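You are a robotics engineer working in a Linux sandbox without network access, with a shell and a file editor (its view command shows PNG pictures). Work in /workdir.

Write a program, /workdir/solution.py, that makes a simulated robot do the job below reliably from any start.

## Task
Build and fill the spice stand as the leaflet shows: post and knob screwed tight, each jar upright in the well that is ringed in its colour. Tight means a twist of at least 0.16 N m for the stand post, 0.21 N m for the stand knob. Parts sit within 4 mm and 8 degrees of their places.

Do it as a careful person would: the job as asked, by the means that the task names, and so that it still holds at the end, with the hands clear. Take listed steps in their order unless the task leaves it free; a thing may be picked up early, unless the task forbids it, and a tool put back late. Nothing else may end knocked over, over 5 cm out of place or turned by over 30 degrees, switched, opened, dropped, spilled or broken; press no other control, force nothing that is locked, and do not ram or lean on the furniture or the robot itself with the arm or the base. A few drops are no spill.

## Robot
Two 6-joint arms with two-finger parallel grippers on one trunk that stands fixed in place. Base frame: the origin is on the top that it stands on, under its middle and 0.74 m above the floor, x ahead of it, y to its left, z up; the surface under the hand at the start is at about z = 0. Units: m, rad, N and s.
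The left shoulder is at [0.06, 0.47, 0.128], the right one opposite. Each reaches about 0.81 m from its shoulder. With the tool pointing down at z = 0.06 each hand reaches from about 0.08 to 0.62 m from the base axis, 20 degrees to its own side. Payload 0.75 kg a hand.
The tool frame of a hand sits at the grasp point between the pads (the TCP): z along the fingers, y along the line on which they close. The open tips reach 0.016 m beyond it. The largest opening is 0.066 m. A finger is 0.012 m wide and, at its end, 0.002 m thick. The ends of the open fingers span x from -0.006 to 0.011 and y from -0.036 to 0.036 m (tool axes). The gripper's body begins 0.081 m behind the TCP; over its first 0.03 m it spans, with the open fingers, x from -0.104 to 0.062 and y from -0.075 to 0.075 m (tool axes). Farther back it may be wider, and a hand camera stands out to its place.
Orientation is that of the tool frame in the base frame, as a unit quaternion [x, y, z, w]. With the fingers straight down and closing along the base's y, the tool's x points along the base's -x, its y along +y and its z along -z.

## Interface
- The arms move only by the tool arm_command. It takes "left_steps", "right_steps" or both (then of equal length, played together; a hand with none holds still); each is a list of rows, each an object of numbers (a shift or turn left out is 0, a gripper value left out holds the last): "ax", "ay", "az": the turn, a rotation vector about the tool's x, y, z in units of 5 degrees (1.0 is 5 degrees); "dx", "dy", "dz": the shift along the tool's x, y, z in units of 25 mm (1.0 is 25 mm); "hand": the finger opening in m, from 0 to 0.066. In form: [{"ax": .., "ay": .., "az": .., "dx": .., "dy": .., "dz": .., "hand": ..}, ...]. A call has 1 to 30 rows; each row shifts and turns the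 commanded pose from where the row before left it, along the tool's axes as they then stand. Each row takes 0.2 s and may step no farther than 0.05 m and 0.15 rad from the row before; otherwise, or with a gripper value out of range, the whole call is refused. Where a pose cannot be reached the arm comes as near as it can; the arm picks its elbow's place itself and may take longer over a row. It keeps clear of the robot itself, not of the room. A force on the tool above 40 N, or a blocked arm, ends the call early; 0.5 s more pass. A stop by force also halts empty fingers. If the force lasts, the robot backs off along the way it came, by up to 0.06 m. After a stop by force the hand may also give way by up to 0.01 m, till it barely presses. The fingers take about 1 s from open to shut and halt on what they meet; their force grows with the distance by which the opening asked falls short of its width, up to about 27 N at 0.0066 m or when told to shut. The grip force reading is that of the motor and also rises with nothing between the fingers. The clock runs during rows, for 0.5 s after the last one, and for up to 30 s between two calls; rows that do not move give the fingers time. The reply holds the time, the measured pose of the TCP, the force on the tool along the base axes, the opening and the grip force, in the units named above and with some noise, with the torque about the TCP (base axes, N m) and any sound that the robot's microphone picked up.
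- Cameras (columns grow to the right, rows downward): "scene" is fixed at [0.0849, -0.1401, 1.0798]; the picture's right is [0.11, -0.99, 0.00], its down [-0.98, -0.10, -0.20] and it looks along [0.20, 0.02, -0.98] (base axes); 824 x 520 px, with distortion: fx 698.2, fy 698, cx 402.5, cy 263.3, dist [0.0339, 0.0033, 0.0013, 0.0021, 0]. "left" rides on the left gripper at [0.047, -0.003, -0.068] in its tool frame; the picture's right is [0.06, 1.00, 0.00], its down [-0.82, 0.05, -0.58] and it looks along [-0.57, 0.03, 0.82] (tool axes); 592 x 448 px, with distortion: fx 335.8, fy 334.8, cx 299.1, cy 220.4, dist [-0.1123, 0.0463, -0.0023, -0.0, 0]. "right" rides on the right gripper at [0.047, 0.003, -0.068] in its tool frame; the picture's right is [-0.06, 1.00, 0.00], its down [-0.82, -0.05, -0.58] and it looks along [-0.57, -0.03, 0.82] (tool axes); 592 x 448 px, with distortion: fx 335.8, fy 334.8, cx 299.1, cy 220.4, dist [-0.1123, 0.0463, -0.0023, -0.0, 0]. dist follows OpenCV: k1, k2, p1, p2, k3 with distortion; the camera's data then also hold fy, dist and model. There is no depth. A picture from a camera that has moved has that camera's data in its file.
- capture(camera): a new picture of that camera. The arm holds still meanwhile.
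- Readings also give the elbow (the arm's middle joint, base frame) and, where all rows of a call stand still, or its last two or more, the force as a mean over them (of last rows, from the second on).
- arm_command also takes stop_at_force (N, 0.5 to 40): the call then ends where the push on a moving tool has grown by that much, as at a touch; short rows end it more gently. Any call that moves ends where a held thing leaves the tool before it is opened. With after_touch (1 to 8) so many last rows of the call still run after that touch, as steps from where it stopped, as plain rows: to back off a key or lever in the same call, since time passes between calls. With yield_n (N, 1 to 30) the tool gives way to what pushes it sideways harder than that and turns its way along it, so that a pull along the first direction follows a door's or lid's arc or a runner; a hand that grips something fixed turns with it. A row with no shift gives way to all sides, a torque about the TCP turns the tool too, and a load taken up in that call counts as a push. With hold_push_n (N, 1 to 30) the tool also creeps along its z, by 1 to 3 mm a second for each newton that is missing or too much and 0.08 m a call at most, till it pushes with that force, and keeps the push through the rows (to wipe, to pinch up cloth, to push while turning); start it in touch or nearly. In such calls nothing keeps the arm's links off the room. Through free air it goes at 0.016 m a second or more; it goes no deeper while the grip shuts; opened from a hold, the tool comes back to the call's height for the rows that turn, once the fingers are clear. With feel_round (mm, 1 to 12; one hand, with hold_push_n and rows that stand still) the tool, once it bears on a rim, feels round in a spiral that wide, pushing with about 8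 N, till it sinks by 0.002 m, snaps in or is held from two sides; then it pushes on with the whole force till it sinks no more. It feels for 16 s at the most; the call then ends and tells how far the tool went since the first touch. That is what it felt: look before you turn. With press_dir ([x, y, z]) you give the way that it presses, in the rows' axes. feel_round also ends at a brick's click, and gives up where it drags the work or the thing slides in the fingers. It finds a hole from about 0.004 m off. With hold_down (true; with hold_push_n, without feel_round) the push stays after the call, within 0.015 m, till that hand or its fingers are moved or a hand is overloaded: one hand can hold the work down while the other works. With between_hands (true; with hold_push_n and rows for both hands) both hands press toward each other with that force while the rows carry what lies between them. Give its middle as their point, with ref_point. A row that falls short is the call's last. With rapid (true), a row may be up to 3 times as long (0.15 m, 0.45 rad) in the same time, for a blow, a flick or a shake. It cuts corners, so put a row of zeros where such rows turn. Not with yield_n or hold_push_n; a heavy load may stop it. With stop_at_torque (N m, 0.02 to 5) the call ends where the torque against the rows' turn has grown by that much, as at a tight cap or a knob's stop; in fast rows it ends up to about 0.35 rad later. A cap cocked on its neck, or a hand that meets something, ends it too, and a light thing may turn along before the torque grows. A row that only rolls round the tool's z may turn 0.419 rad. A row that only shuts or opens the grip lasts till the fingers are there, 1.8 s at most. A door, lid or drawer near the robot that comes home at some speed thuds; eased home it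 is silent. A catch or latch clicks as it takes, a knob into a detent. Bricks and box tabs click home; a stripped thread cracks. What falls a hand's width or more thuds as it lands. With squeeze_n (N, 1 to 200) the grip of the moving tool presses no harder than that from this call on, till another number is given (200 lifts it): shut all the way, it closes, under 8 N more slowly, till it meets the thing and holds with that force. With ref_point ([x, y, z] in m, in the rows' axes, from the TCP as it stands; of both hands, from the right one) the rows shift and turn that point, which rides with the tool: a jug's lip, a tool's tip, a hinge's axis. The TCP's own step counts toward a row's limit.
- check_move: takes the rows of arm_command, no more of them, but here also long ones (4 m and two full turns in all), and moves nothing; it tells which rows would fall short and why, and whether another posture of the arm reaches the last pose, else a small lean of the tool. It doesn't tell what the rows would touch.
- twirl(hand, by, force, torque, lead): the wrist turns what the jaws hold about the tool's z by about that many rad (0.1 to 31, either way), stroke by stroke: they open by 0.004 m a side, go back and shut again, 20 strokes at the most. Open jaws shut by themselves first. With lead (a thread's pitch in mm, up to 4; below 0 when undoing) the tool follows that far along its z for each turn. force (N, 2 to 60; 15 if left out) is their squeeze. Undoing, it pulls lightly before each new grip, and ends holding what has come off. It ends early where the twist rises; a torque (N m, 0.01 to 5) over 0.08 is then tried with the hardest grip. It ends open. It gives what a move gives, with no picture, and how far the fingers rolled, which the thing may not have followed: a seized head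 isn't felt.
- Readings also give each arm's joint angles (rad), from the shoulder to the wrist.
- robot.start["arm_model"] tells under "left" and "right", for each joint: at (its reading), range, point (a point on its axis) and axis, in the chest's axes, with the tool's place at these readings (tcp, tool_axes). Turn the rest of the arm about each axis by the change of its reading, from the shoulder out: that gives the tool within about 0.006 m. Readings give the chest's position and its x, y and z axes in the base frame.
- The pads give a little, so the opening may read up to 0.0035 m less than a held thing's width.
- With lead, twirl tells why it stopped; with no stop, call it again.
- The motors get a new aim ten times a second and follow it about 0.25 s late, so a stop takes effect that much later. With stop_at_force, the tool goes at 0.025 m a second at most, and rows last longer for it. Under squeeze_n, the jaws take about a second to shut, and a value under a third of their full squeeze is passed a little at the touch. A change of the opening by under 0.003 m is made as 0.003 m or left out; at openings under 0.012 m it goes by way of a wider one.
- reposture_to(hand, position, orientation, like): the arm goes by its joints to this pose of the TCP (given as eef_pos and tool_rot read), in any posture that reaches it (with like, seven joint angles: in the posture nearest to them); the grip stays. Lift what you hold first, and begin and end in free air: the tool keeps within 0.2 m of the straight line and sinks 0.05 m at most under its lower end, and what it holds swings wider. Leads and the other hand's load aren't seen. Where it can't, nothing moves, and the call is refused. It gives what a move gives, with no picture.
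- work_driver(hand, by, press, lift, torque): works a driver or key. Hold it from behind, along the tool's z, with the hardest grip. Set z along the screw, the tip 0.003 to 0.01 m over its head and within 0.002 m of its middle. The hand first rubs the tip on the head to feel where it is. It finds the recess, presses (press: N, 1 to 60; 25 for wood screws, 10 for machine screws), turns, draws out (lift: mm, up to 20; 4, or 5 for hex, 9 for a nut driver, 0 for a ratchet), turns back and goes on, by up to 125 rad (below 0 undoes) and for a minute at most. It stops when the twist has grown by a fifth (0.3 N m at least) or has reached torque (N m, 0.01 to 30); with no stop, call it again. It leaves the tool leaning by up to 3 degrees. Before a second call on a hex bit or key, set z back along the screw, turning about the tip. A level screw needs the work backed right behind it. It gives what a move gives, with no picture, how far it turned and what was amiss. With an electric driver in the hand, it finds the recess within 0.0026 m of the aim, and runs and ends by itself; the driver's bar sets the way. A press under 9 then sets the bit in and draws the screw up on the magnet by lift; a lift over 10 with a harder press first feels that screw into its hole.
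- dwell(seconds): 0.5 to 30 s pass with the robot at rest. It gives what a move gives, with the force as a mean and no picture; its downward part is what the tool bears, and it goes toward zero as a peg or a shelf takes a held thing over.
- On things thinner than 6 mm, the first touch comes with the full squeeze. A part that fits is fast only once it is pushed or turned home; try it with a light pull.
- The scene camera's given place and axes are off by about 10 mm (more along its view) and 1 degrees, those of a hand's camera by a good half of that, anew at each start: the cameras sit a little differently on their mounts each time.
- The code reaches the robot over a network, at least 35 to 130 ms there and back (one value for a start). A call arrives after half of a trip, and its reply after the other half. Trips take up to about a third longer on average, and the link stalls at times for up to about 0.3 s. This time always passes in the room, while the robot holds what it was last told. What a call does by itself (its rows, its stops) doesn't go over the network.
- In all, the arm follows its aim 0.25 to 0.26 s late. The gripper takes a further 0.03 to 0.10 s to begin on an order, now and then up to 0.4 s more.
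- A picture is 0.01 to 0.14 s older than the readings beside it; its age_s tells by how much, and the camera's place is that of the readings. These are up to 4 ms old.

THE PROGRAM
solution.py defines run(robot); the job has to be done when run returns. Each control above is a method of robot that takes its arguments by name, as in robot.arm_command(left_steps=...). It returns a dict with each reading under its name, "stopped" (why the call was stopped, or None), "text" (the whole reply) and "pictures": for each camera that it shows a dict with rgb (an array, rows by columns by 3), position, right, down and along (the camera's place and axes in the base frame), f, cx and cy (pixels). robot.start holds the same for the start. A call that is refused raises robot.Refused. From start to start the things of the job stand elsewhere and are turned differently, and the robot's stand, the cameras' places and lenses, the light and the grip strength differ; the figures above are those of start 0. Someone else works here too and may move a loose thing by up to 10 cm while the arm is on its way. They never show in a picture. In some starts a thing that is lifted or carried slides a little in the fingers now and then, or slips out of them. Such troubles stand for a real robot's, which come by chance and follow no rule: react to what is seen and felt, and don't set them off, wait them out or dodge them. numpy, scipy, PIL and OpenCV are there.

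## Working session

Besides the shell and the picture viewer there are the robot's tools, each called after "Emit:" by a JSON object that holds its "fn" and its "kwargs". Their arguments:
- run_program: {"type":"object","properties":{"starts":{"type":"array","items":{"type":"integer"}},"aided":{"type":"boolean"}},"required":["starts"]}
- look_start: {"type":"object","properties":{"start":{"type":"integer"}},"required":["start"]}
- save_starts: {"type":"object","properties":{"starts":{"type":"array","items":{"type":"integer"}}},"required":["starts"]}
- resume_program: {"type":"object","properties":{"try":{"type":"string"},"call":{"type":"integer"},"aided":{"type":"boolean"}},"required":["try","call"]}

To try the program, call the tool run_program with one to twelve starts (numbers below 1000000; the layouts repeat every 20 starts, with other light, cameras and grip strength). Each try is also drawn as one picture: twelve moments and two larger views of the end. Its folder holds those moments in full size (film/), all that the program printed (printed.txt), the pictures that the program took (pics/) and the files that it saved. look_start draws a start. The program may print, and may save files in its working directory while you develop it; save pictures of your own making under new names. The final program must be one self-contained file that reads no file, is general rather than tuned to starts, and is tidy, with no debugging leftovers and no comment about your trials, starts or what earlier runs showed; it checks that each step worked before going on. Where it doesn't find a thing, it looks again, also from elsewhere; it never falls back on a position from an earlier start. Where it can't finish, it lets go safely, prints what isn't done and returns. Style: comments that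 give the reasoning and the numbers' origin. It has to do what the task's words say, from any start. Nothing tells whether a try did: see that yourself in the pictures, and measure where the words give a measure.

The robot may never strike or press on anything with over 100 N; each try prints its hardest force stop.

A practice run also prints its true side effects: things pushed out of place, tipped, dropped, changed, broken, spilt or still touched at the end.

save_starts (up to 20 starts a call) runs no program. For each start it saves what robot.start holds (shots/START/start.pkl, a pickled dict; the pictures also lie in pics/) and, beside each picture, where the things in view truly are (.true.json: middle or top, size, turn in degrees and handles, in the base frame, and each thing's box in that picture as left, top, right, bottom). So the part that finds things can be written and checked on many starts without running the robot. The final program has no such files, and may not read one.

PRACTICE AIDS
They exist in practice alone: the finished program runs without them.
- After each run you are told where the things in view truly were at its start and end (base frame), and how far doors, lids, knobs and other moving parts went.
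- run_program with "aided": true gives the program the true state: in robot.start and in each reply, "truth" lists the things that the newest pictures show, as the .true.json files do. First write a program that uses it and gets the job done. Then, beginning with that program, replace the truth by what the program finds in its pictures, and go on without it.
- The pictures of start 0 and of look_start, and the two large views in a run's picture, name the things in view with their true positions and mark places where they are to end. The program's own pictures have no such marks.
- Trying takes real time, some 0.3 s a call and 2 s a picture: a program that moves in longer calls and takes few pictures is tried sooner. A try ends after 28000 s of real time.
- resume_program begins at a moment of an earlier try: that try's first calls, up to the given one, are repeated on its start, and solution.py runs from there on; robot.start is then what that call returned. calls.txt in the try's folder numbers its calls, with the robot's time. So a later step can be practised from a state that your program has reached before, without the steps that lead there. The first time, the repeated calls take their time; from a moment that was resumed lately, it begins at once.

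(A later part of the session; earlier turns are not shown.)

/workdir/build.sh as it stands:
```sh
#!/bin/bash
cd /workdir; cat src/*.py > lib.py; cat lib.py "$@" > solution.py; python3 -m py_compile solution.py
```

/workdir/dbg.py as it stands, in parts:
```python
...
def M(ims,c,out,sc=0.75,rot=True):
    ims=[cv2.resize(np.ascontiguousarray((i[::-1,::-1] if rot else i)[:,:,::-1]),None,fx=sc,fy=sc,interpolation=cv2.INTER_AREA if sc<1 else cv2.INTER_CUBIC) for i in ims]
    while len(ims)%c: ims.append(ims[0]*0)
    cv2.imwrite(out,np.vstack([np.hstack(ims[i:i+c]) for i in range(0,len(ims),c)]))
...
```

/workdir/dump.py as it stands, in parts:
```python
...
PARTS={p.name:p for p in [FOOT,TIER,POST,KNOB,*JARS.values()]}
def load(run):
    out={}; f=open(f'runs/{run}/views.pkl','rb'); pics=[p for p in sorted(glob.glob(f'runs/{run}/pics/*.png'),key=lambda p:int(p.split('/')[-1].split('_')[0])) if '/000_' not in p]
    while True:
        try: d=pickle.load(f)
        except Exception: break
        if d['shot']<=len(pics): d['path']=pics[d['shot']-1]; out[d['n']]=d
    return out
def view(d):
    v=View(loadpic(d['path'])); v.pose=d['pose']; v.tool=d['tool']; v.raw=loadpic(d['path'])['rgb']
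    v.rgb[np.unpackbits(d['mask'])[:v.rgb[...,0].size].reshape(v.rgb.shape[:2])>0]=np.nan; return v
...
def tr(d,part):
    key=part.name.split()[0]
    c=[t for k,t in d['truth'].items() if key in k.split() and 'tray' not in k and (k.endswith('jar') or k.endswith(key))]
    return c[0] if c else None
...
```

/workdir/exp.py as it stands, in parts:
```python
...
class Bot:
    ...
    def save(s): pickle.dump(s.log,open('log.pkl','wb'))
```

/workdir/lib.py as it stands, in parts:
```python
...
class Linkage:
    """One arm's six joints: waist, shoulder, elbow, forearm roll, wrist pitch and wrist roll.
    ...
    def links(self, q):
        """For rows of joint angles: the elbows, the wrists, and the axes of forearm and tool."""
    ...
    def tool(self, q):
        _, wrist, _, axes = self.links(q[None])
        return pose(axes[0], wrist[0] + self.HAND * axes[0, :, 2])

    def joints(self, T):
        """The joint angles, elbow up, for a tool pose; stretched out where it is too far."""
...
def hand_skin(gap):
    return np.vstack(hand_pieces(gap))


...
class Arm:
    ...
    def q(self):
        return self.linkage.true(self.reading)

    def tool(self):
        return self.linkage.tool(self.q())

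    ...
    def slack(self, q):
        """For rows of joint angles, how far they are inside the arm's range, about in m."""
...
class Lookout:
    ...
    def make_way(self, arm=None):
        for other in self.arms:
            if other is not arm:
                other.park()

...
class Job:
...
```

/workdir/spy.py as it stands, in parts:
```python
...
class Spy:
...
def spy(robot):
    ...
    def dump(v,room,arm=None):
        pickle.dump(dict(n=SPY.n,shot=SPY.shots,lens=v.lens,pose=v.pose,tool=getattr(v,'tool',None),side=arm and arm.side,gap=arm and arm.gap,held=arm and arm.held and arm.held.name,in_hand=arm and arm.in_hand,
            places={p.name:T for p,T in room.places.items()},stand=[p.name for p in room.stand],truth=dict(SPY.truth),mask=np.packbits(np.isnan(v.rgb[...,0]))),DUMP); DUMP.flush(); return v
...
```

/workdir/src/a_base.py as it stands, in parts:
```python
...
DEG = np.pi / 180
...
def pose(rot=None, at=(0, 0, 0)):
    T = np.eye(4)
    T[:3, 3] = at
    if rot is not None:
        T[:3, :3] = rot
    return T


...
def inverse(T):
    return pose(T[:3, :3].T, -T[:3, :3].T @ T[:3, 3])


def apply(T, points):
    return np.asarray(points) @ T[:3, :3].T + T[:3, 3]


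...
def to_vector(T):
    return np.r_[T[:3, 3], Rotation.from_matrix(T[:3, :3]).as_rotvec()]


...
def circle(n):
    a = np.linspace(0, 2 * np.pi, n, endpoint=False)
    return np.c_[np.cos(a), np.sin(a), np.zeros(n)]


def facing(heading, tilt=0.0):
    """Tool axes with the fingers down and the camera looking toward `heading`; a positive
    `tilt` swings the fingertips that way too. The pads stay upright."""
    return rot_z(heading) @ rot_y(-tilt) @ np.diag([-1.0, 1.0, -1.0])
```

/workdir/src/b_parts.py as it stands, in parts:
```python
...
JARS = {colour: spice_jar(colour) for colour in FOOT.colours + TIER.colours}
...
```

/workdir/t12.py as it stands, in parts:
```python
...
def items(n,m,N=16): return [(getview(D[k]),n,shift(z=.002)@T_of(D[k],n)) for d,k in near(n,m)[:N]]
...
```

View /workdir/runs/017_start7/film.png

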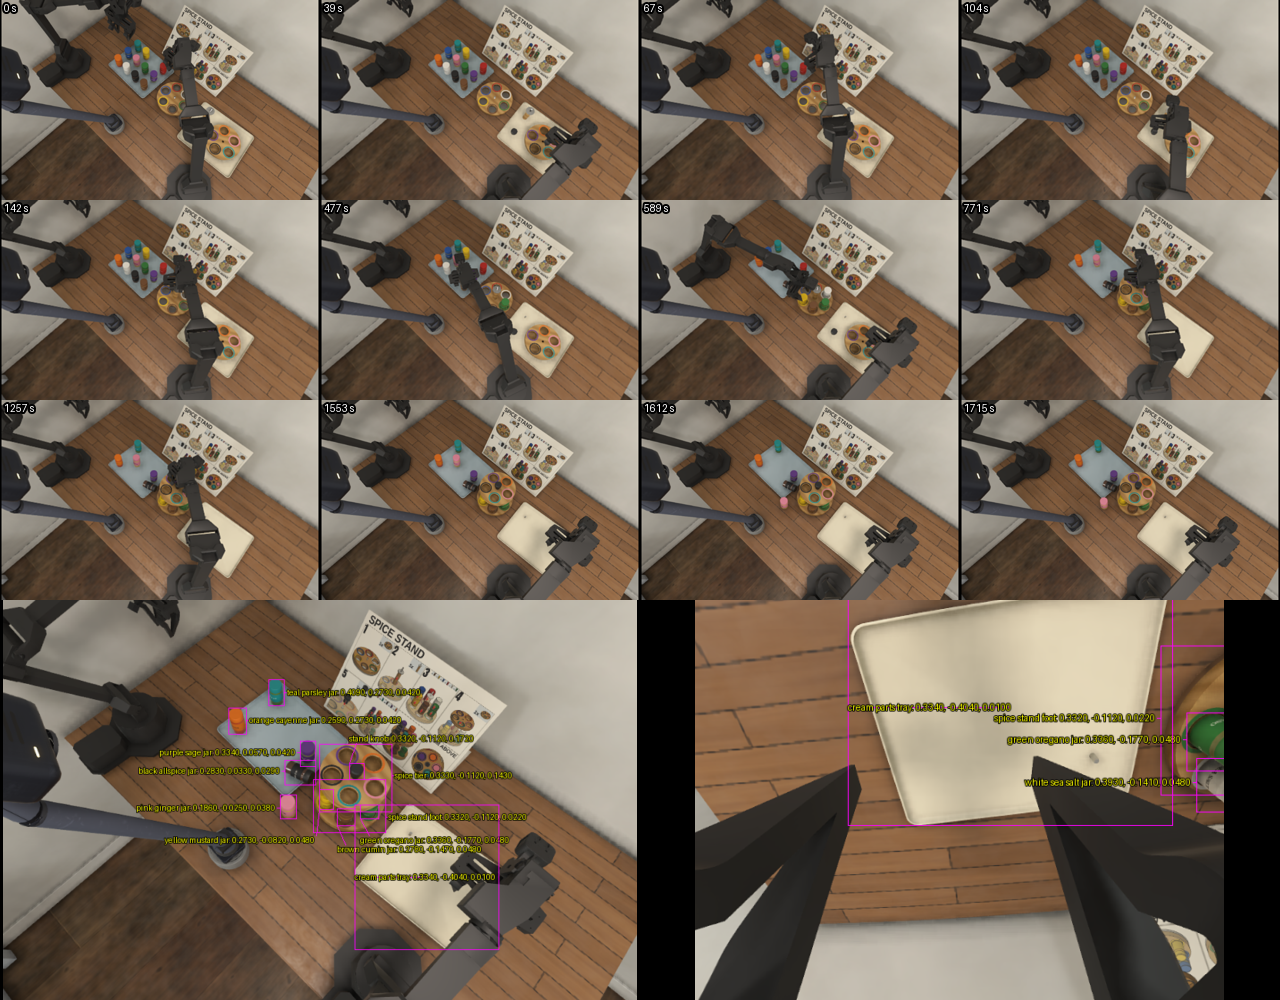

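```bash
cd /workdir && ls start0/pics shots | head -40; ls runs/017_start7/film; cat runs/017_start7/printed.txt | tail -20; sed -n 95,112p runs/017_start7/calls.txt | cut -c1-400
```

```text
shots:
0
1
10
11
12
13
14
15
16
17
18
19
2
3
4
5
6
7
8
9

start0/pics:
000_left.json
000_left.png
000_right.json
000_right.png
000_scene.json
000_scene.png
00_0s.png
01_39s.png
02_67s.png
03_104s.png
04_142s.png
05_477s.png
06_589s.png
07_771s.png
08_1257s.png
09_1553s.png
10_1612s.png
11_1715s.png
95 370.6 s arm_command
96 370.6 s capture
97 370.8 s capture
98 372.7 s arm_command
99 373.9 s arm_command
100 375.1 s arm_command
101 375.2 s capture
102 428.6 s twirl
103 429.6 s arm_command
104 431.2 s arm_command
105 431.3 s capture
106 432.5 s arm_command
107 434.5 s arm_command
108 435.4 s reposture_to
109 435.4 s capture
110 437.8 s arm_command
111 440.7 s arm_command
112 440.8 s capture
```

```bash
cd /workdir && awk '/install yellow/,/install knob/' runs/017_start7/log.txt | sed 's/  */ /g' | grep -v -E 'near (green|brown|white|teal|orange|pink|purple) jar' | cut -c1-150 | head -130
```

```text
[177 t530 cpu24] install yellow jar
[178 t535 cpu25] pick left yellow jar tilt20
 181 near red jar shown 0.00 NONE
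 181 near black jar shown 0.00 NONE
 181 near yellow jar shown 1.00 144 0.82 err [ 5 -6 1] tilt 0.2/0
 181 near blue jar shown 0.58 74 0.80 err [ 6 -6 2] tilt 0.6/0
 184 near yellow jar shown 1.00 139 0.91 err [ 5 -5 1] tilt 0.5/0
[186 t549 cpu25] lower left left 
 190 held [21.1 0.9 59.4] [-0.348 -0.019 -0.937] 101 0.94 gap 0.0385 err [ 2 -1 1] tilt 1.2/1
 190 near foot shown 0.26 70 0.99 err [ 2 -3 1] tilt 0.0/0 yaw -87.5/-86.0
 190 sight off [ 1.4 -4.2 47.6] 1.2 deg F [-2.5, 6.2, -0.4]
 194 held [21.3 1. 59.3] [-0.35 -0.021 -0.937] 98 0.92 gap 0.0385 err [ 1 -1 1] tilt 0.6/0
 194 near foot shown 0.25 67 0.99 err [ 1 -3 1] tilt 0.1/0 yaw -87.6/-86.0
 194 sight off [ 1.5 0.7 20. ] 0.5 deg F [1.2, -3.5, 1.4]
 197 held [21.3 0.9 59.4] [-0.35 -0.019 -0.937] 98 0.92 gap 0.0385 err [ 2 -1 0] tilt 0.3/0
 197 near foot shown 0.24 70 0.99 err [ 2 -3 1] tilt 0.1/0 yaw -87.5/-86.0
 197 sight off [-1. -1.2 26.2] 0.3 deg F [1.0, -2.5, 2.7]
 199 held [21.5 1. 59.3] [-0.352 -0.02 -0.936] 94 0.88 gap 0.0385 err [2 0 1] tilt 0.5/0
 199 near foot shown 0.24 61 0.98 err [ 1 -3 1] tilt 0.1/0 yaw -87.6/-86.0
 199 sight off [-0.7 -2. 16. ] 0.4 deg F [2.8, -2.1, 12.1]
 201 held [21.6 0.8 59.3] [-0.355 -0.017 -0.935] 97 0.91 gap 0.0385 err [1 0 0] tilt 0.9/0
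 201 near foot shown 0.24 66 0.97 err [ 2 -3 0] tilt 0.1/0 yaw -87.5/-86.0
 201 sight off [-0.8 -2.9 29.7] 0.8 deg F [-3.8, 10.4, -3.6]
 209 held [21.6 0.8 59.2] [-0.356 -0.018 -0.934] 92 0.86 gap 0.0385 err [2 0 0] tilt 0.4/0
 209 near foot shown 0.25 69 0.99 err [ 2 -2 0] tilt 0.1/0 yaw -87.6/-86.0
 209 sight off [-0.1 -1.3 24.5] 0.4 deg F [1.6, -2.7, 1.8]
 211 held [21.6 0.9 59.2] [-0.355 -0.018 -0.935] 93 0.87 gap 0.0385 err [ 2 -1 0] tilt 0.3/0
 211 near foot shown 0.23 63 0.98 err [ 1 -3 1] tilt 0.1/0 yaw -87.5/-86.0
 211 sight off [-0.8 -1.4 15.4] 0.3 deg F [1.2, -1.5, 8.7]
 213 held [27. 0.1 56.4] [-0.455 -0.004 -0.89 ] 100 0.94 gap 0.0385 err [ 2 -1 0] tilt 4.6/4
 213 near foot shown 0.22 62 0.98 err [ 1 -3 1] tilt 0.1/0 yaw -87.5/-86.0
 213 sight off [-0.8 -1.1 16.4] 4.5 deg F [1.8, 0.0, 18.0]
 215 held [26.9 0. 56.4] [-0.455 -0.003 -0.89 ] 106 0.99 gap 0.0385 err [ 1 -1 0] tilt 5.2/5
 215 near foot shown 0.23 64 0.98 err [ 1 -3 0] tilt 0.2/0 yaw -87.5/-86.0
 215 sight off [-0.5 -0.8 30.8] 5.1 deg F [-0.3, 3.0, -5.0]
 218 held [27. -0. 56.5] [-0.456 -0.003 -0.89 ] 103 0.96 gap 0.0385 err [2 0 0] tilt 0.5/0
 218 near foot shown 0.25 66 0.99 err [ 2 -2 0] tilt 0.1/0 yaw -87.4/-86.0
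 218 sight off [ 0.4 -1.2 23.5] 0.4 deg F [1.4, -2.2, 2.0]
 220 held [27. 0.1 56.4] [-0.456 -0.005 -0.89 ] 99 0.93 gap 0.0385 err [ 2 -1 0] tilt 0.4/0
 220 near foot shown 0.23 63 0.98 err [ 2 -3 1] tilt 0.1/0 yaw -87.5/-86.0
 220 sight off [ 0.4 -0.4 14.6] 0.3 deg F [-1.3, 2.0, 9.6]
 222 held [31.2 -0.2 53.6] [-0.536 0.002 -0.844] 106 0.97 gap 0.0385 err [ 2 -1 0] tilt 5.0/5
 222 near foot shown 0.22 57 0.98 err [ 2 -3 0] tilt 0.1/0 yaw -87.5/-86.0
 222 sight off [-0.5 2.1 1.3] 5.0 deg F [0.4, -2.4, 7.5]
 225 near foot shown 0.24 64 0.98 err [ 2 -3 0] tilt 0.1/0 yaw -87.4/-86.0
 225 near yellow jar shown 0.79 103 0.86 err [ 2 -1 1] tilt 0.7/0
 SEATED yellow jar ([0.273, -0.082, 0.048], 0) ([0.332, -0.112, 0.022], -86.0)
[225 t587 cpu26] install red jar
[225 t587 cpu26] pick left red jar tilt30
 229 near red jar shown 0.96 122 0.79 err [ 3 -4 0] tilt 0.5/0
 229 near black jar shown 0.00 NONE
 232 near red jar shown 0.96 121 0.86 err [ 3 -4 0] tilt 0.5/0
[234 t600 cpu26] lower left left 
 237 held [31.1 0.7 52.7] [-0.506 -0.018 -0.862] 101 0.96 gap 0.0389 err [ 3 -3 -1] tilt 1.3/1
 237 near foot shown 0.08 NONE
 237 sight off [ 1.4 -1.4 46.1] 1.3 deg F [-9.3, 11.1, -4.1]
 240 held [31.1 0.7 52.6] [-0.506 -0.016 -0.862] 93 0.89 gap 0.0389 err [ 2 -3 -1] tilt 0.2/0
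 240 near foot shown 0.11 29 0.97 err [ 2 -3 0] tilt 0.0/0 yaw -87.5/-86.0
 240 sight off [ 0.6 -0.6 21.4] 0.2 deg F [1.6, -2.7, 2.2]
 242 held [31.6 0.7 52.3] [-0.514 -0.016 -0.858] 95 0.92 gap 0.0389 err [ 2 -3 0] tilt 0.4/0
 242 near foot shown 0.12 30 0.97 err [ 2 -3 0] tilt 0.1/0 yaw -87.5/-86.0
 242 sight off [ 0.8 -0.8 15.1] 0.4 deg F [3.9, -2.1, 13.6]
 244 held [35.2 0. 49.5] [-0.585 -0.004 -0.811] 91 0.89 gap 0.0389 err [ 2 -2 0] tilt 3.8/4
 244 near foot shown 0.07 NONE
 244 sight off [ 1. -0.7 15.9] 3.8 deg F [1.0, 0.9, 20.3]
 246 held [35.3 0.1 49.5] [-0.587 -0.004 -0.809] 92 0.90 gap 0.0389 err [ 3 -3 0] tilt 4.5/4
 246 near foot shown 0.07 NONE
 246 sight off [ 3.3 0.1 29.5] 4.5 deg F [-2.6, 2.1, -4.5]
 249 held [35.4 0.1 49.4] [-0.587 -0.004 -0.809] 93 0.91 gap 0.0389 err [ 2 -2 0] tilt 0.5/0
 249 near foot shown 0.09 21 0.95 err [ 2 -3 0] tilt 0.0/0 yaw -87.4/-86.0
 249 sight off [ 1. 1. 21.] 0.5 deg F [-0.2, -0.3, 0.6]
 251 held [35.4 0. 49.4] [-0.588 -0.003 -0.809] 90 0.88 gap 0.0389 err [ 3 -3 -1] tilt 0.4/0
 251 near foot shown 0.08 NONE
 251 sight off [ 1.5 0.2 14.2] 0.4 deg F [1.4, 1.1, 5.9]
 253 held [43.6 0.2 45.6] [-0.741 -0.006 -0.672] 66 0.63 gap 0.0389 err [ 2 -4 -3] tilt 10.4/5
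 253 near foot shown 0.06 NONE
 253 sight off [ 0.8 2.3 12.9] 10.4 deg F [0.6, -1.3, 17.2]
 255 held [43.9 0.2 45.2] [-0.744 -0.007 -0.668] 63 0.61 gap 0.0389 err [ 2 -3 -3] tilt 11.5/6
 255 near foot shown 0.10 27 0.96 err [ 1 -3 0] tilt 0.0/0 yaw -87.4/-86.0
 255 sight off [ 0.5 5.4 -0.7] 11.5 deg F [2.5, -2.9, 13.1]
 258 near foot shown 0.07 NONE
 258 near red jar shown 0.70 79 0.81 err [ 2 -3 0] tilt 0.4/0
 SEATED red jar ([0.387, -0.075, 0.048], 0) ([0.332, -0.112, 0.022], -86.0)
[258 t622 cpu27] install blue jar
[258 t622 cpu27] pick left blue jar tilt30
 262 near black jar shown 0.11 NONE
 262 near blue jar shown 0.99 121 0.79 err [ 6 -3 0] tilt 0.5/0
 265 near blue jar shown 0.96 118 0.83 err [ 6 -3 1] tilt 0.3/0
[267 t638 cpu27] lower left left 
 270 held [31.1 0.6 54.6] [-0.505 -0.014 -0.863] 97 0.93 gap 0.0389 err [ 3 -2 0] tilt 0.9/1
 270 near foot shown 0.08 NONE
 270 sight off [ 0.9 -1.4 47.1] 0.9 deg F [-5.3, 7.3, -1.8]
 272 held [31.1 0.6 54.6] [-0.504 -0.014 -0.864] 94 0.90 gap 0.0389 err [ 2 -1 -1] tilt 0.5/0
 272 near foot shown 0.14 28 0.78 err [ 1 -2 -1] tilt 0.0/0 yaw -87.5/-86.0
 272 sight off [ 0.8 -0.4 20.6] 0.5 deg F [1.4, -1.9, 2.5]
 274 held [32.4 0.5 53.8] [-0.529 -0.013 -0.848] 93 0.89 gap 0.0389 err [ 3 -2 0] tilt 1.4/1
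 274 near foot shown 0.14 29 0.83 err [ 2 -2 0] tilt 0.0/0 yaw -87.5/-86.0
 274 sight off [ 0.9 -0.3 15. ] 1.4 deg F [0.7, 0.5, 14.0]
 276 held [36.1 0.2 50.6] [-0.602 -0.006 -0.799] 82 0.78 gap 0.0389 err [ 2 -1 0] tilt 6.0/6
 276 near foot shown 0.15 32 0.82 err [ 1 -3 0] tilt 0.0/0 yaw -87.5/-86.0
 276 sight off [0.3 2.5 1.8] 6.0 deg F [1.4, -0.8, 10.1]
 279 near foot shown 0.24 59 0.95 err [ 2 -3 0] tilt 0.0/0 yaw -87.5/-86.0
 279 near blue jar shown 0.77 73 0.62 err [ 3 -1 1] tilt 0.5/0
 SEATED blue jar ([0.328, -0.046, 0.048], 0) ([0.332, -0.112, 0.022], -86.0)
[279 t652 cpu28] install tier
[279 t652 cpu28] relay tier 
Trouble: there is no way to bring the tier to its place
[281 t658 cpu28] recover
[283 t660 cpu28] install tier
[283 t660 cpu28] post_watcher right
 285 near foot shown 0.22 32 0.82 err [ 2 -3 0] tilt 0.0/0 yaw -87.6/-86.0
[285 t665 cpu28] pick right tier tilt0
 288 near tier shown 0.75 172 0.97 err [-4 -3 1] tilt 0.1/0 yaw -59.6/-59.0
 288 near knob shown 0.86 89 0.86 err [-2 0 -2] tilt 0.5/0
 291 near tier shown 0.63 141 0.95 err [-4 -3 1] tilt 0.1/0 yaw -59.6/-59.0
[293 t676 cpu28] lower right left 
 296 held [-42.7 -0. 2.9] [-0.008 -0.001 -1. ] 150 0.86 gap 0.0259 err [ 2 -3 0] tilt 0.6/1 yaw -87.3/-86.0
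 296 near foot shown 0.21 28 0.67 err [ 2 -3 0] tilt 0.0/0 yaw -87.6/-86.0
 296 sight off [ 1.5 -0.6 62.3] 0.6 deg F [-3.6, -7.3, -5.1]
 299 held [-43.1 -0.3 2.5] [-0.007 -0.002 -1. ] 146 0.90 gap 0.0259 err [ 2 -3 0] tilt 0.2/0 yaw -87.4/-86.0
 299 near foot shown 0.22 25 0.66 err [ 2 -3 0] tilt 0.0/0 yaw -87.6/-86.0
 299 sight off [ 0.4 0.2 40. ] 0.2 deg F [4.1, 7.8, 0.9]
 301 held [-42.5 -0.5 2.6] [-0.013 -0.001 -1. ] 145 0.94 gap 0.0259 err [ 2 -3 0] tilt 0.5/0 yaw -87.6/-86.0
 301 near foot shown 0.20 26 0.68 err [ 2 -3 0] tilt 0.0/0 yaw -87.6/-86.0
 301 sight off [-0.5 0.4 27.9] 0.5 deg F [0.5, 0.6, 0.5]
 303 held [-42.9 -0.5 1.7] [ 0.026 0.003 -1. ] 133 0.94 gap 0.0259 err [ 1 -3 0] tilt 2.0/2 yaw -87.9/-87.0
 303 near foot shown 0.19 25 0.62 err [ 2 -3 0] tilt 0.0/0 yaw -87.6/-86.0
 303 sight off [-0.7 0.3 0.9] 2.0 deg F [1.8, 0.4, 1.6]
 306 near foot shown 0.19 25 0.61 err [ 2 -3 0] tilt 0.0/0 yaw -87.6/-86.0
 306 near tier shown 0.79 166 0.89 err [ 2 -3 0] tilt 0.1/0 yaw -87.9/-87.0
```

```bash
cd /workdir && cat dbg.py; cat > t20.py <<'E'
from dump import *
D=load('017_start7')
ims=[]
for n in (197,199,211,222):
    d=D[n]; v=view(d); ims.append(v.raw)
im=np.vstack([np.hstack(ims[:2]),np.hstack(ims[2:])])
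Image.fromarray(im).save('v.png')
E
python3 t20.py
```

```text
import pickle, json, time, sys, glob
from lib import *
np.set_printoptions(precision=4, suppress=True, linewidth=200)
def M(ims,c,out,sc=0.75,rot=True):
    ims=[cv2.resize(np.ascontiguousarray((i[::-1,::-1] if rot else i)[:,:,::-1]),None,fx=sc,fy=sc,interpolation=cv2.INTER_AREA if sc<1 else cv2.INTER_CUBIC) for i in ims]
    while len(ims)%c: ims.append(ims[0]*0)
    cv2.imwrite(out,np.vstack([np.hstack(ims[i:i+c]) for i in range(0,len(ims),c)]))
def draw(im,v,model,T,col=(0,255,255),sc=1):
    P=model.edges(apply(inverse(T),v.pose[:3,3]))[0]
    for q in v.pixels(apply(T,P)): cv2.circle(im,tuple(((q+.5)*sc-.5).round().astype(int).tolist()),1,col,-1)
def big(rgb,sc=2): return cv2.resize(rgb,None,fx=sc,fy=sc,interpolation=cv2.INTER_CUBIC)
def loadpic(path):
    d=json.load(open(path[:-4]+'.json')); d['rgb']=cv2.imread(path)[:,:,::-1].copy(); return d
def readpose(r,h): return pose(Rotation.from_quat(r[h+'_tool_rot']).as_matrix(),r[h+'_eef_pos'])
def grid(x0,x1,y0,y1,z,step):
    x,y=np.meshgrid(np.arange(x0,x1,step),np.arange(y0,y1,step)); F=np.c_[x.ravel(),y.ravel(),0*x.ravel()+z]; return F,0*F+UPTraceback (most recent call last):
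  File "/workdir/t20.py", line 7, in <module>
    Image.fromarray(im).save('v.png')
    ^^^^^
NameError: name 'Image' is not defined
```

View /workdir/v.png

```text
The path /workdir/v.png does not exist. Please provide a valid path.
```

```bash
cd /workdir && cat > t20.py <<'E'
from dump import *
D=load('017_start7')
M([view(D[n]).raw for n in (197,199,211,222)],2,'v.png',1.0,False)
E
python3 t20.py
```

```text
(no output)
```

View /workdir/v.png

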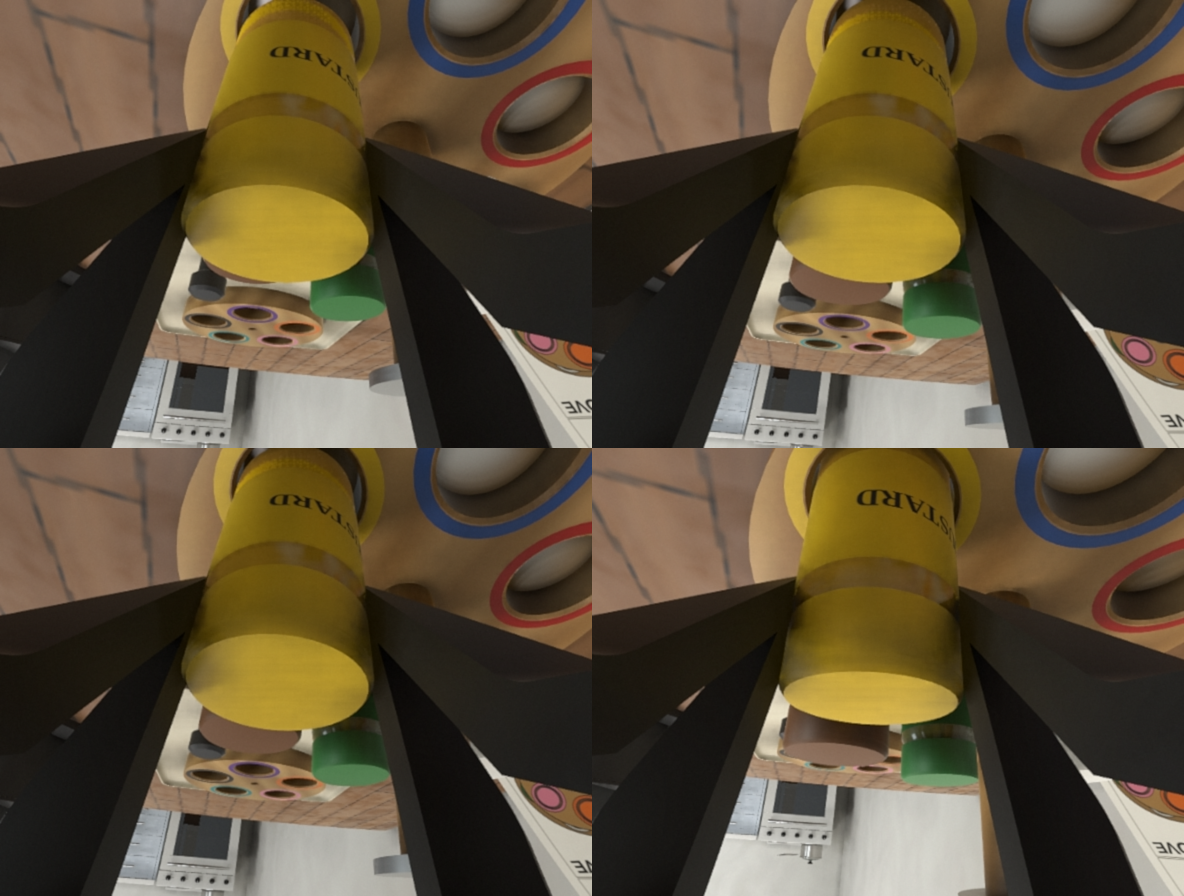

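```bash
cd /workdir && cat > t20.py <<'E'
from dump import *
D=load('017_start7')
last=None
for n,d in D.items():
    t=tr(d,JARS['black']); s=(t['centre'],t['tilt']); r=d['places'].get('black jar')
    s=(s, None if r is None else r[:3,3].round(3).tolist())
    if s!=last: print(n,d['side'],s); last=s
d=D[225]
for k,T in d['places'].items(): print(k,T[:3,3].round(3), tr(d,PARTS[k])['centre'])
E
python3 t20.py; grep -n "black" runs/017_start7/log.txt | head -20
```

```text
5 None (([0.259, 0.129, 0.042], 0), None)
47 left (([0.259, 0.129, 0.042], 0), [0.261, 0.127, 0.003])
50 right (([0.259, 0.129, 0.042], 0), [0.264, 0.128, 0.005])
112 right (([0.259, 0.129, 0.042], 0), [0.265, 0.126, 0.004])
136 right (([0.259, 0.129, 0.042], 0), [0.264, 0.126, 0.004])
155 right (([0.283, 0.033, 0.029], 82), [0.264, 0.126, 0.004])
473 left (([0.283, 0.033, 0.029], 82), [0.268, 0.08, 0.021])
478 left (([0.283, 0.033, 0.029], 82), [0.302, -0.019, 0.023])
480 None (([0.283, 0.033, 0.029], 82), [0.295, -0.004, 0.027])
527 left (([0.283, 0.033, 0.029], 82), [0.292, 0.001, 0.032])
foot [ 0.334 -0.115  0.028] [0.332, -0.112, 0.022]
red jar [0.412 0.052 0.004] [0.409, 0.057, 0.042]
blue jar [0.341 0.267 0.005] [0.334, 0.273, 0.042]
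pink jar [0.339 0.196 0.005] [0.334, 0.201, 0.042]
orange jar [0.266 0.269 0.005] [0.259, 0.273, 0.042]
purple jar [0.338 0.054 0.004] [0.334, 0.057, 0.042]
black jar [0.264 0.126 0.004] [0.283, 0.033, 0.029]
teal jar [0.415 0.267 0.004] [0.409, 0.273, 0.042]
knob [ 0.266 -0.311  0.002] [0.268, -0.31, 0.023]
tier [ 0.334 -0.447  0.025] [0.338, -0.443, 0.014]
post [ 0.334 -0.115  0.028] [0.332, -0.112, 0.098]
green jar [ 0.337 -0.181  0.01 ] [0.336, -0.177, 0.048]
brown jar [ 0.278 -0.15   0.01 ] [0.277, -0.147, 0.048]
white jar [ 0.392 -0.145  0.01 ] [0.392, -0.141, 0.048]
yellow jar [ 0.275 -0.084  0.01 ] [0.273, -0.082, 0.048]
15:      45 anywhere black jar 134 0.92 err [ 2 -2 -1] tilt 0.8/0
19:[45 t85 cpu12] inspect black jar
22:      47 near black jar shown 1.00 160 0.89 err [ 5 -1  1] tilt 0.3/0
96:      109 near black jar shown 0.85 106 0.85 err [ 6 -3  0] tilt 0.5/0
125:      133 near black jar shown 0.81 109 0.92 err [ 5 -3  0] tilt 0.3/0
149:      155 near black jar shown 0.41 NONE
180:      181 near black jar shown 0.00 NONE
232:      229 near black jar shown 0.00 NONE
268:      262 near black jar shown 0.11 NONE
413:      458 near black jar shown 0.77 NONE
417:Trouble: not where expected: black jar
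419:[460 t1530 cpu37] inspect black jar
423:      462 near black jar shown 1.00 NONE
427:      464 near black jar shown 1.00 NONE
431:      467 near black jar shown 1.00 NONE
435:      469 near black jar shown 1.00 NONE
436:[469 t1547 cpu38] find black jar
437:      471 anywhere black jar 75 0.75 err [  6  17 -18] tilt 105.4/82
438:[471 t1553 cpu39] inspect black jar
442:      473 near black jar shown 1.00 NONE
```

```bash
cd /workdir && sed -n 120,152p runs/017_start7/log.txt | sed 's/  */ /g'| cut -c1-130; cat > t20.py <<'E'
from dump import *
D=load('017_start7')
ns=[n for n in D if 130<=n<=158]; print(ns)
for n in ns: print(n, D[n]['tool'][:3,3].round(3), D[n]['tool'][:3,2].round(2), tr(D[n],JARS['black'])['centre'])
M([view(D[n]).raw for n in (133,136,ns[2],155)],2,'v.png',1.0,True)
E
python3 t20.py; sed -n 128,156p runs/017_start7/calls.txt | tr '\n' ';'
```

```text
 SEATED green jar ([0.336, -0.177, 0.048], 0) ([0.332, -0.112, 0.022], -86.0)
[128 t464 cpu20] install brown jar
[128 t464 cpu20] pick right brown jar tilt10
 133 near red jar shown 0.33 44 0.92 err [ 3 -4 0] tilt 0.1/0
 133 near purple jar shown 0.84 106 0.79 err [ 4 -3 1] tilt 0.1/0
 133 near black jar shown 0.81 109 0.92 err [ 5 -3 0] tilt 0.3/0
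 133 near white jar shown 0.33 35 0.85 err [ 6 -4 1] tilt 0.4/0
 133 near pink jar shown 1.00 134 0.82 err [ 5 -5 2] tilt 0.1/0
 133 near brown jar shown 1.00 151 0.86 err [ 4 -2 0] tilt 0.4/0
 136 near brown jar shown 1.00 143 0.92 err [ 4 -2 0] tilt 0.3/0
[138 t481 cpu21] lower right right 
 141 held [13.3 1.1 61.2] [-0.18 -0.016 -0.984] 94 0.89 gap 0.0385 err [-1 -1 0] tilt 0.9/1
 141 near foot shown 0.40 110 0.99 err [ 1 -2 0] tilt 0.0/0 yaw -87.4/-86.0
 141 sight off [-1.6 -0.9 44.8] 1.0 deg F [3.2, 6.1, -0.8]
 143 held [13.3 1.1 61.2] [-0.179 -0.017 -0.984] 95 0.90 gap 0.0385 err [ 0 -2 1] tilt 0.5/1
 143 near foot shown 0.37 104 0.98 err [ 1 -2 0] tilt 0.1/0 yaw -87.4/-86.0
 143 sight off [-0.9 0.6 21.2] 0.5 deg F [1.0, 0.3, 1.6]
 145 held [13.5 1.1 61.1] [-0.182 -0.016 -0.983] 97 0.92 gap 0.0385 err [ 0 -1 1] tilt 0.4/1
 145 near foot shown 0.33 92 0.99 err [ 1 -3 0] tilt 0.0/0 yaw -87.4/-86.0
 145 sight off [-0.8 0.9 10. ] 0.4 deg F [1.2, 0.8, 2.8]
 147 held [14.4 1.1 60.8] [-0.195 -0.015 -0.981] 97 0.92 gap 0.0385 err [ 0 -2 1] tilt 0.8/0
 147 near foot shown 0.34 86 0.97 err [ 1 -2 0] tilt 0.1/0 yaw -87.4/-86.0
 147 sight off [-1.3 1.1 0.2] 0.8 deg F [-0.7, 0.1, 8.0]
 150 near foot shown 0.51 140 0.99 err [ 1 -3 0] tilt 0.1/0 yaw -87.4/-86.0
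 150 near brown jar shown 1.00 137 0.81 err [ 0 -2 1] tilt 0.9/0
 SEATED brown jar ([0.277, -0.147, 0.048], 0) ([0.332, -0.112, 0.022], -86.0)
[150 t494 cpu22] install white jar
[150 t494 cpu22] pick right white jar tilt40
 155 near orange jar shown 0.69 93 0.91 err [ 7 -4 1] tilt 0.2/0
 155 near black jar shown 0.41 NONE
 155 near teal jar shown 0.14 NONE
 155 near white jar shown 0.77 89 0.87 err [ 7 -3 1] tilt 0.4/0
 155 near pink jar shown 0.84 105 0.79 err [ 5 -5 1] tilt 0.2/0
[133, 136, 141, 143, 145, 147, 150, 155, 158]
133 [0.256 0.047 0.145] [ 0.08  0.15 -0.98] [0.259, 0.129, 0.042]
136 [0.266 0.056 0.067] [ 0.09  0.15 -0.98] [0.259, 0.129, 0.042]
141 [ 0.279 -0.151  0.117] [ 0.16  0.04 -0.99] [0.259, 0.129, 0.042]
143 [ 0.279 -0.149  0.094] [ 0.18  0.04 -0.98] [0.259, 0.129, 0.042]
145 [ 0.279 -0.149  0.083] [ 0.18  0.04 -0.98] [0.259, 0.129, 0.042]
147 [ 0.279 -0.148  0.073] [ 0.18  0.04 -0.98] [0.259, 0.129, 0.042]
150 [ 0.279 -0.147  0.113] [ 0.18  0.04 -0.98] [0.259, 0.129, 0.042]
155 [0.254 0.146 0.127] [ 0.16  0.63 -0.76] [0.283, 0.033, 0.029]
158 [0.264 0.195 0.067] [ 0.16  0.62 -0.77] [0.283, 0.033, 0.029]
128 463.9 s capture;129 465.4 s arm_command;130 467.2 s arm_command;131 470.4 s arm_command;132 473.0 s arm_command;133 473.1 s capture;134 474.4 s arm_command;135 477.4 s arm_command;136 477.4 s capture;137 478.9 s arm_command;138 481.1 s arm_command;139 483.6 s arm_command;140 485.4 s arm_command;141 485.5 s capture;142 487.1 s arm_command;143 487.2 s capture;144 488.3 s arm_command;145 488.4 s capture;146 489.6 s arm_command;147 489.7 s capture;148 491.8 s arm_command;149 493.8 s arm_command;150 493.9 s capture;151 495.3 s arm_command;152 497.1 s arm_command;153 498.9 s arm_command;154 500.7 s arm_command;155 500.8 s capture;156 503.0 s arm_command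;
```

View /workdir/v.png

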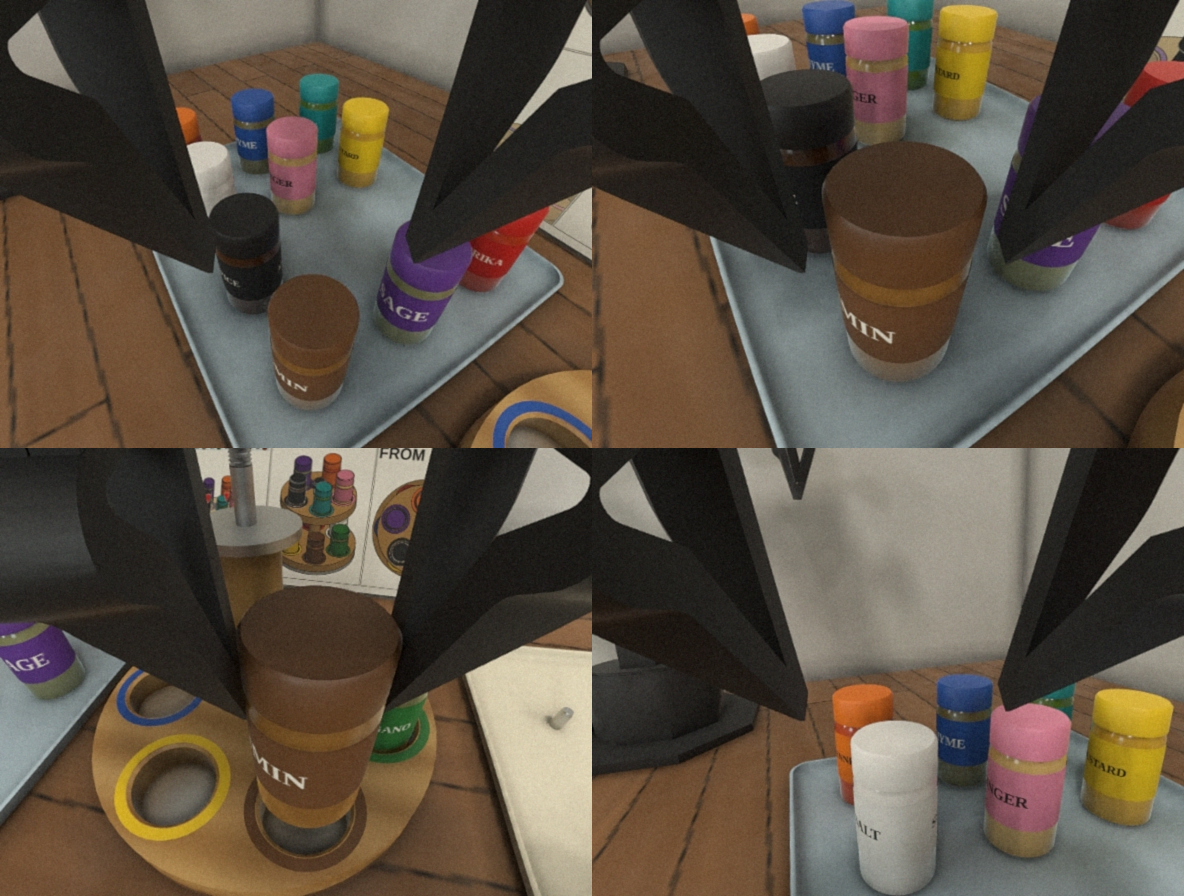

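```bash
cd /workdir && cat > x6.py <<'E'

def run(robot):
    robot=spy(robot)
    job=Job(robot); job.lookout.make_way()
    rng=np.random.default_rng(int(abs(robot.start['left_eef_pos'][0])*1e4)); out=[]
    for arm in job.arms:
        L=arm.linkage; n=0
        while n<170:
            at=rng.uniform((0.08,-0.35,0.05),(0.45,0.35,0.35))
            T=pose(facing(rng.uniform(-np.pi,np.pi),rng.uniform(-20,60)*DEG),at); q=L.joints(T)
            if arm.slack(q)[0]<0: continue
            e,w=(a[0] for a in L.links(q[None])[:2])
            fore=np.linspace(e,w,20); hand=apply(T,hand_skin(0.066))
            d=min(np.hypot(*fore[:,:2].T).min()-0.03,np.hypot(*hand[:,:2].T).min())
            if not 0.02<d<0.16: continue
            n+=1
            P=[L.tool(x) for x in np.linspace(arm.command,q,9)]
            rows=[]
            for a,b in zip(P,P[1:]):
                v=to_vector(inverse(a)@b); rows.append(dict(zip(("dx","dy","dz","ax","ay","az"),np.r_[v[:3]/0.025,v[3:]/(5*DEG)].tolist())))
            r=robot.robot.check_move(**{arm.side+'_steps':rows})
            out.append((arm.side,q,r['text']))
    pickle.dump(out,open('probe.pkl','wb'))
    for o in out[:6]: print(o)
E
./build.sh spy.py x6.py
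```

```text
(no output)
```

Emit:
{"fn": "run_program", "kwargs": {"starts": [0,7], "aided": true}}

```text
start 0: the program ran to its end; ended at 45 s after 344 calls; force stops 0; side effects: none; picture: runs/018_start0/film.png
truly, at the start (base frame, m): spice stand foot middle [0.332, -0.112, 0.022], turned -86.0 degrees; spice tier middle [0.34, -0.457, 0.014], turned -69.0 degrees; green oregano jar middle [0.322, 0.128, 0.042], turned -6.0 degrees; white sea salt jar middle [0.247, 0.2, 0.042], turned 1.0 degrees; red paprika jar middle [0.397, 0.056, 0.042], turned 8.0 degrees; blue thyme jar middle [0.322, 0.272, 0.042], turned 15.0 degrees; yellow mustard jar middle [0.397, 0.2, 0.042], turned -6.0 degrees; brown cumin jar middle [0.247, 0.056, 0.042], turned 1.0 degrees; orange cayenne jar middle [0.247, 0.272, 0.042], turned 8.0 degrees; purple sage jar middle [0.322, 0.056, 0.042], turned 15.0 degrees; black allspice jar middle [0.247, 0.128, 0.042], turned -6.0 degrees; teal parsley jar middle [0.397, 0.272, 0.042], turned 1.0 degrees; pink ginger jar middle [0.322, 0.2, 0.042], turned 8.0 degrees; stand post middle [0.404, -0.321, 0.074], turned -94.0 degrees; stand knob middle [0.294, -0.314, 0.023], turned -94.0 degrees; pale blue jar tray middle [0.322, 0.164, 0.006], turned -90.0 degrees
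truly, at the end (base frame, m): spice stand foot middle [0.332, -0.112, 0.022], turned -86.0 degrees; spice tier middle [0.34, -0.457, 0.014], turned -69.0 degrees; green oregano jar middle [0.322, 0.128, 0.042], turned -6.0 degrees; white sea salt jar middle [0.247, 0.2, 0.042], turned 1.0 degrees; red paprika jar middle [0.397, 0.056, 0.042], turned 8.0 degrees; blue thyme jar middle [0.322, 0.272, 0.042], turned 15.0 degrees; yellow mustard jar middle [0.397, 0.2, 0.042], turned -6.0 degrees; brown cumin jar middle [0.247, 0.056, 0.042], turned 1.0 degrees; orange cayenne jar middle [0.247, 0.272, 0.042], turned 8.0 degrees; purple sage jar middle [0.322, 0.056, 0.042], turned 15.0 degrees; black allspice jar middle [0.247, 0.128, 0.042], turned -6.0 degrees; teal parsley jar middle [0.397, 0.272, 0.042], turned 1.0 degrees; pink ginger jar middle [0.322, 0.2, 0.042], turned 8.0 degrees; stand post middle [0.404, -0.321, 0.074], turned -94.0 degrees; stand knob middle [0.294, -0.314, 0.023], turned -94.0 degrees; cream parts tray middle [0.342, -0.417, 0.01], turned -94.0 degrees

start 7: the program ran to its end; ended at 42 s after 344 calls; force stops 0; side effects: none; picture: runs/018_start7/film.png
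truly, at the start (base frame, m): spice stand foot middle [0.332, -0.112, 0.022], turned -86.0 degrees; spice tier middle [0.338, -0.443, 0.014], turned -59.0 degrees; green oregano jar middle [0.334, 0.129, 0.042], turned -6.0 degrees; white sea salt jar middle [0.259, 0.201, 0.042], turned 1.0 degrees; red paprika jar middle [0.409, 0.057, 0.042], turned 8.0 degrees; blue thyme jar middle [0.334, 0.273, 0.042], turned 15.0 degrees; yellow mustard jar middle [0.409, 0.201, 0.042], turned -6.0 degrees; brown cumin jar middle [0.259, 0.057, 0.042], turned 1.0 degrees; orange cayenne jar middle [0.259, 0.273, 0.042], turned 8.0 degrees; purple sage jar middle [0.334, 0.057, 0.042], turned 15.0 degrees; black allspice jar middle [0.259, 0.129, 0.042], turned -6.0 degrees; teal parsley jar middle [0.409, 0.273, 0.042], turned 1.0 degrees; pink ginger jar middle [0.334, 0.201, 0.042], turned 8.0 degrees; stand post middle [0.377, -0.298, 0.074], turned -84.0 degrees; spice leaflet middle [0.603, -0.048, 0.133], turned -88.0 degrees; pale blue jar tray middle [0.334, 0.165, 0.006], turned -90.0 degrees
truly, at the end (base frame, m): spice stand foot middle [0.332, -0.112, 0.022], turned -86.0 degrees; spice tier middle [0.338, -0.443, 0.014], turned -59.0 degrees; green oregano jar middle [0.334, 0.129, 0.042], turned -6.0 degrees; white sea salt jar middle [0.259, 0.201, 0.042], turned 1.0 degrees; red paprika jar middle [0.409, 0.057, 0.042], turned 8.0 degrees; blue thyme jar middle [0.334, 0.273, 0.042], turned 15.0 degrees; yellow mustard jar middle [0.409, 0.201, 0.042], turned -6.0 degrees; brown cumin jar middle [0.259, 0.057, 0.042], turned 1.0 degrees; orange cayenne jar middle [0.259, 0.273, 0.042], turned 8.0 degrees; purple sage jar middle [0.334, 0.057, 0.042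], turned 15.0 degrees; black allspice jar middle [0.259, 0.129, 0.042], turned -6.0 degrees; teal parsley jar middle [0.409, 0.273, 0.042], turned 1.0 degrees; pink ginger jar middle [0.334, 0.201, 0.042], turned 8.0 degrees; stand post middle [0.377, -0.298, 0.074], turned -84.0 degrees; stand knob middle [0.268, -0.31, 0.023], turned -84.0 degrees; cream parts tray middle [0.334, -0.404, 0.01], turned -84.0 degrees
```

```bash
cd /workdir && cat > t21.py <<'E'
from dbg import *
import re
P=pickle.load(open('runs/018_start0/probe.pkl','rb'))+pickle.load(open('runs/018_start7/probe.pkl','rb'))
for p in P[:3]: print(p[2][:300])
rows=[]
for side,q,t in P:
    L=Linkage(Job.SHOULDERS[side]); T=L.tool(q); e,w=(a[0] for a in L.links(q[None])[:2])
    bad=bool(re.search(r"row 8: the arm would meet",t)); other='row 8' in t and not bad
    sh=re.search(r"row 8:[^)]*?short by ([\d.]+)",t)
    fore=np.linspace(e,w,30); ax=np.linspace(w,T[:3,3],30); hand=apply(T,hand_skin(0.066))
    d=lambda p:(np.hypot(*p[:,:2].T).min(), p[np.hypot(*p[:,:2].T).argmin()])
    rows.append((bad,other,sh and float(sh[1]),d(fore),d(ax),d(hand),side,t))
print(sum(r[0] for r in rows),sum(r[1] for r in rows),len(rows))
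for name,i in (('fore',3),('axis',4),('hand',5)):
    print(name,'bad',np.percentile([r[i][0] for r in rows if r[0]],[0,10,50,90,100]),'ok',np.percentile([r[i][0] for r in rows if not r[0] and not r[1]],[0,10,50,90,100]))
import collections
print(collections.Counter(re.search(r"row 8:([^;]*)",r[7])[1] for r in rows if r[1] and re.search(r"row 8:([^;]*)",r[7])))
im=np.full((800,1600,3),255,np.uint8)
for r in rows:
    c=(0,0,255) if r[0] else (255,0,0) if r[1] else (0,160,0)
    cv2.circle(im,(int(r[3][0]*2500),int(800-r[5][0]*4000)),3,c,-1)
    cv2.circle(im,(800+int(r[3][0]*2500),int(800-r[4][0]*3000)),3,c,-1)
cv2.imwrite('v.png',im)
pickle.dump(rows,open('rows.pkl','wb'))
E
python3 t21.py
```

```text
left hand would fall short: row 8 (row 8: the arm would meet the robot's body; short by 0.068 m and 0.227 rad; no clear posture reaches the last pose from here; it does with the tool turned by [-0.122, 0.506, 0.0] rad about the base axes)
every row is in reach
every row is in reach
296 0 680
fore bad [0.0751 0.1014 0.1484 0.1919 0.2388] ok [0.0529 0.1348 0.2056 0.2607 0.3269]
axis bad [0.0777 0.1046 0.1459 0.1873 0.2388] ok [0.0567 0.1165 0.1851 0.2269 0.2546]
hand bad [0.0204 0.0436 0.0832 0.1342 0.1659] ok [0.0214 0.0622 0.1229 0.1544 0.1949]
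Counter()
```

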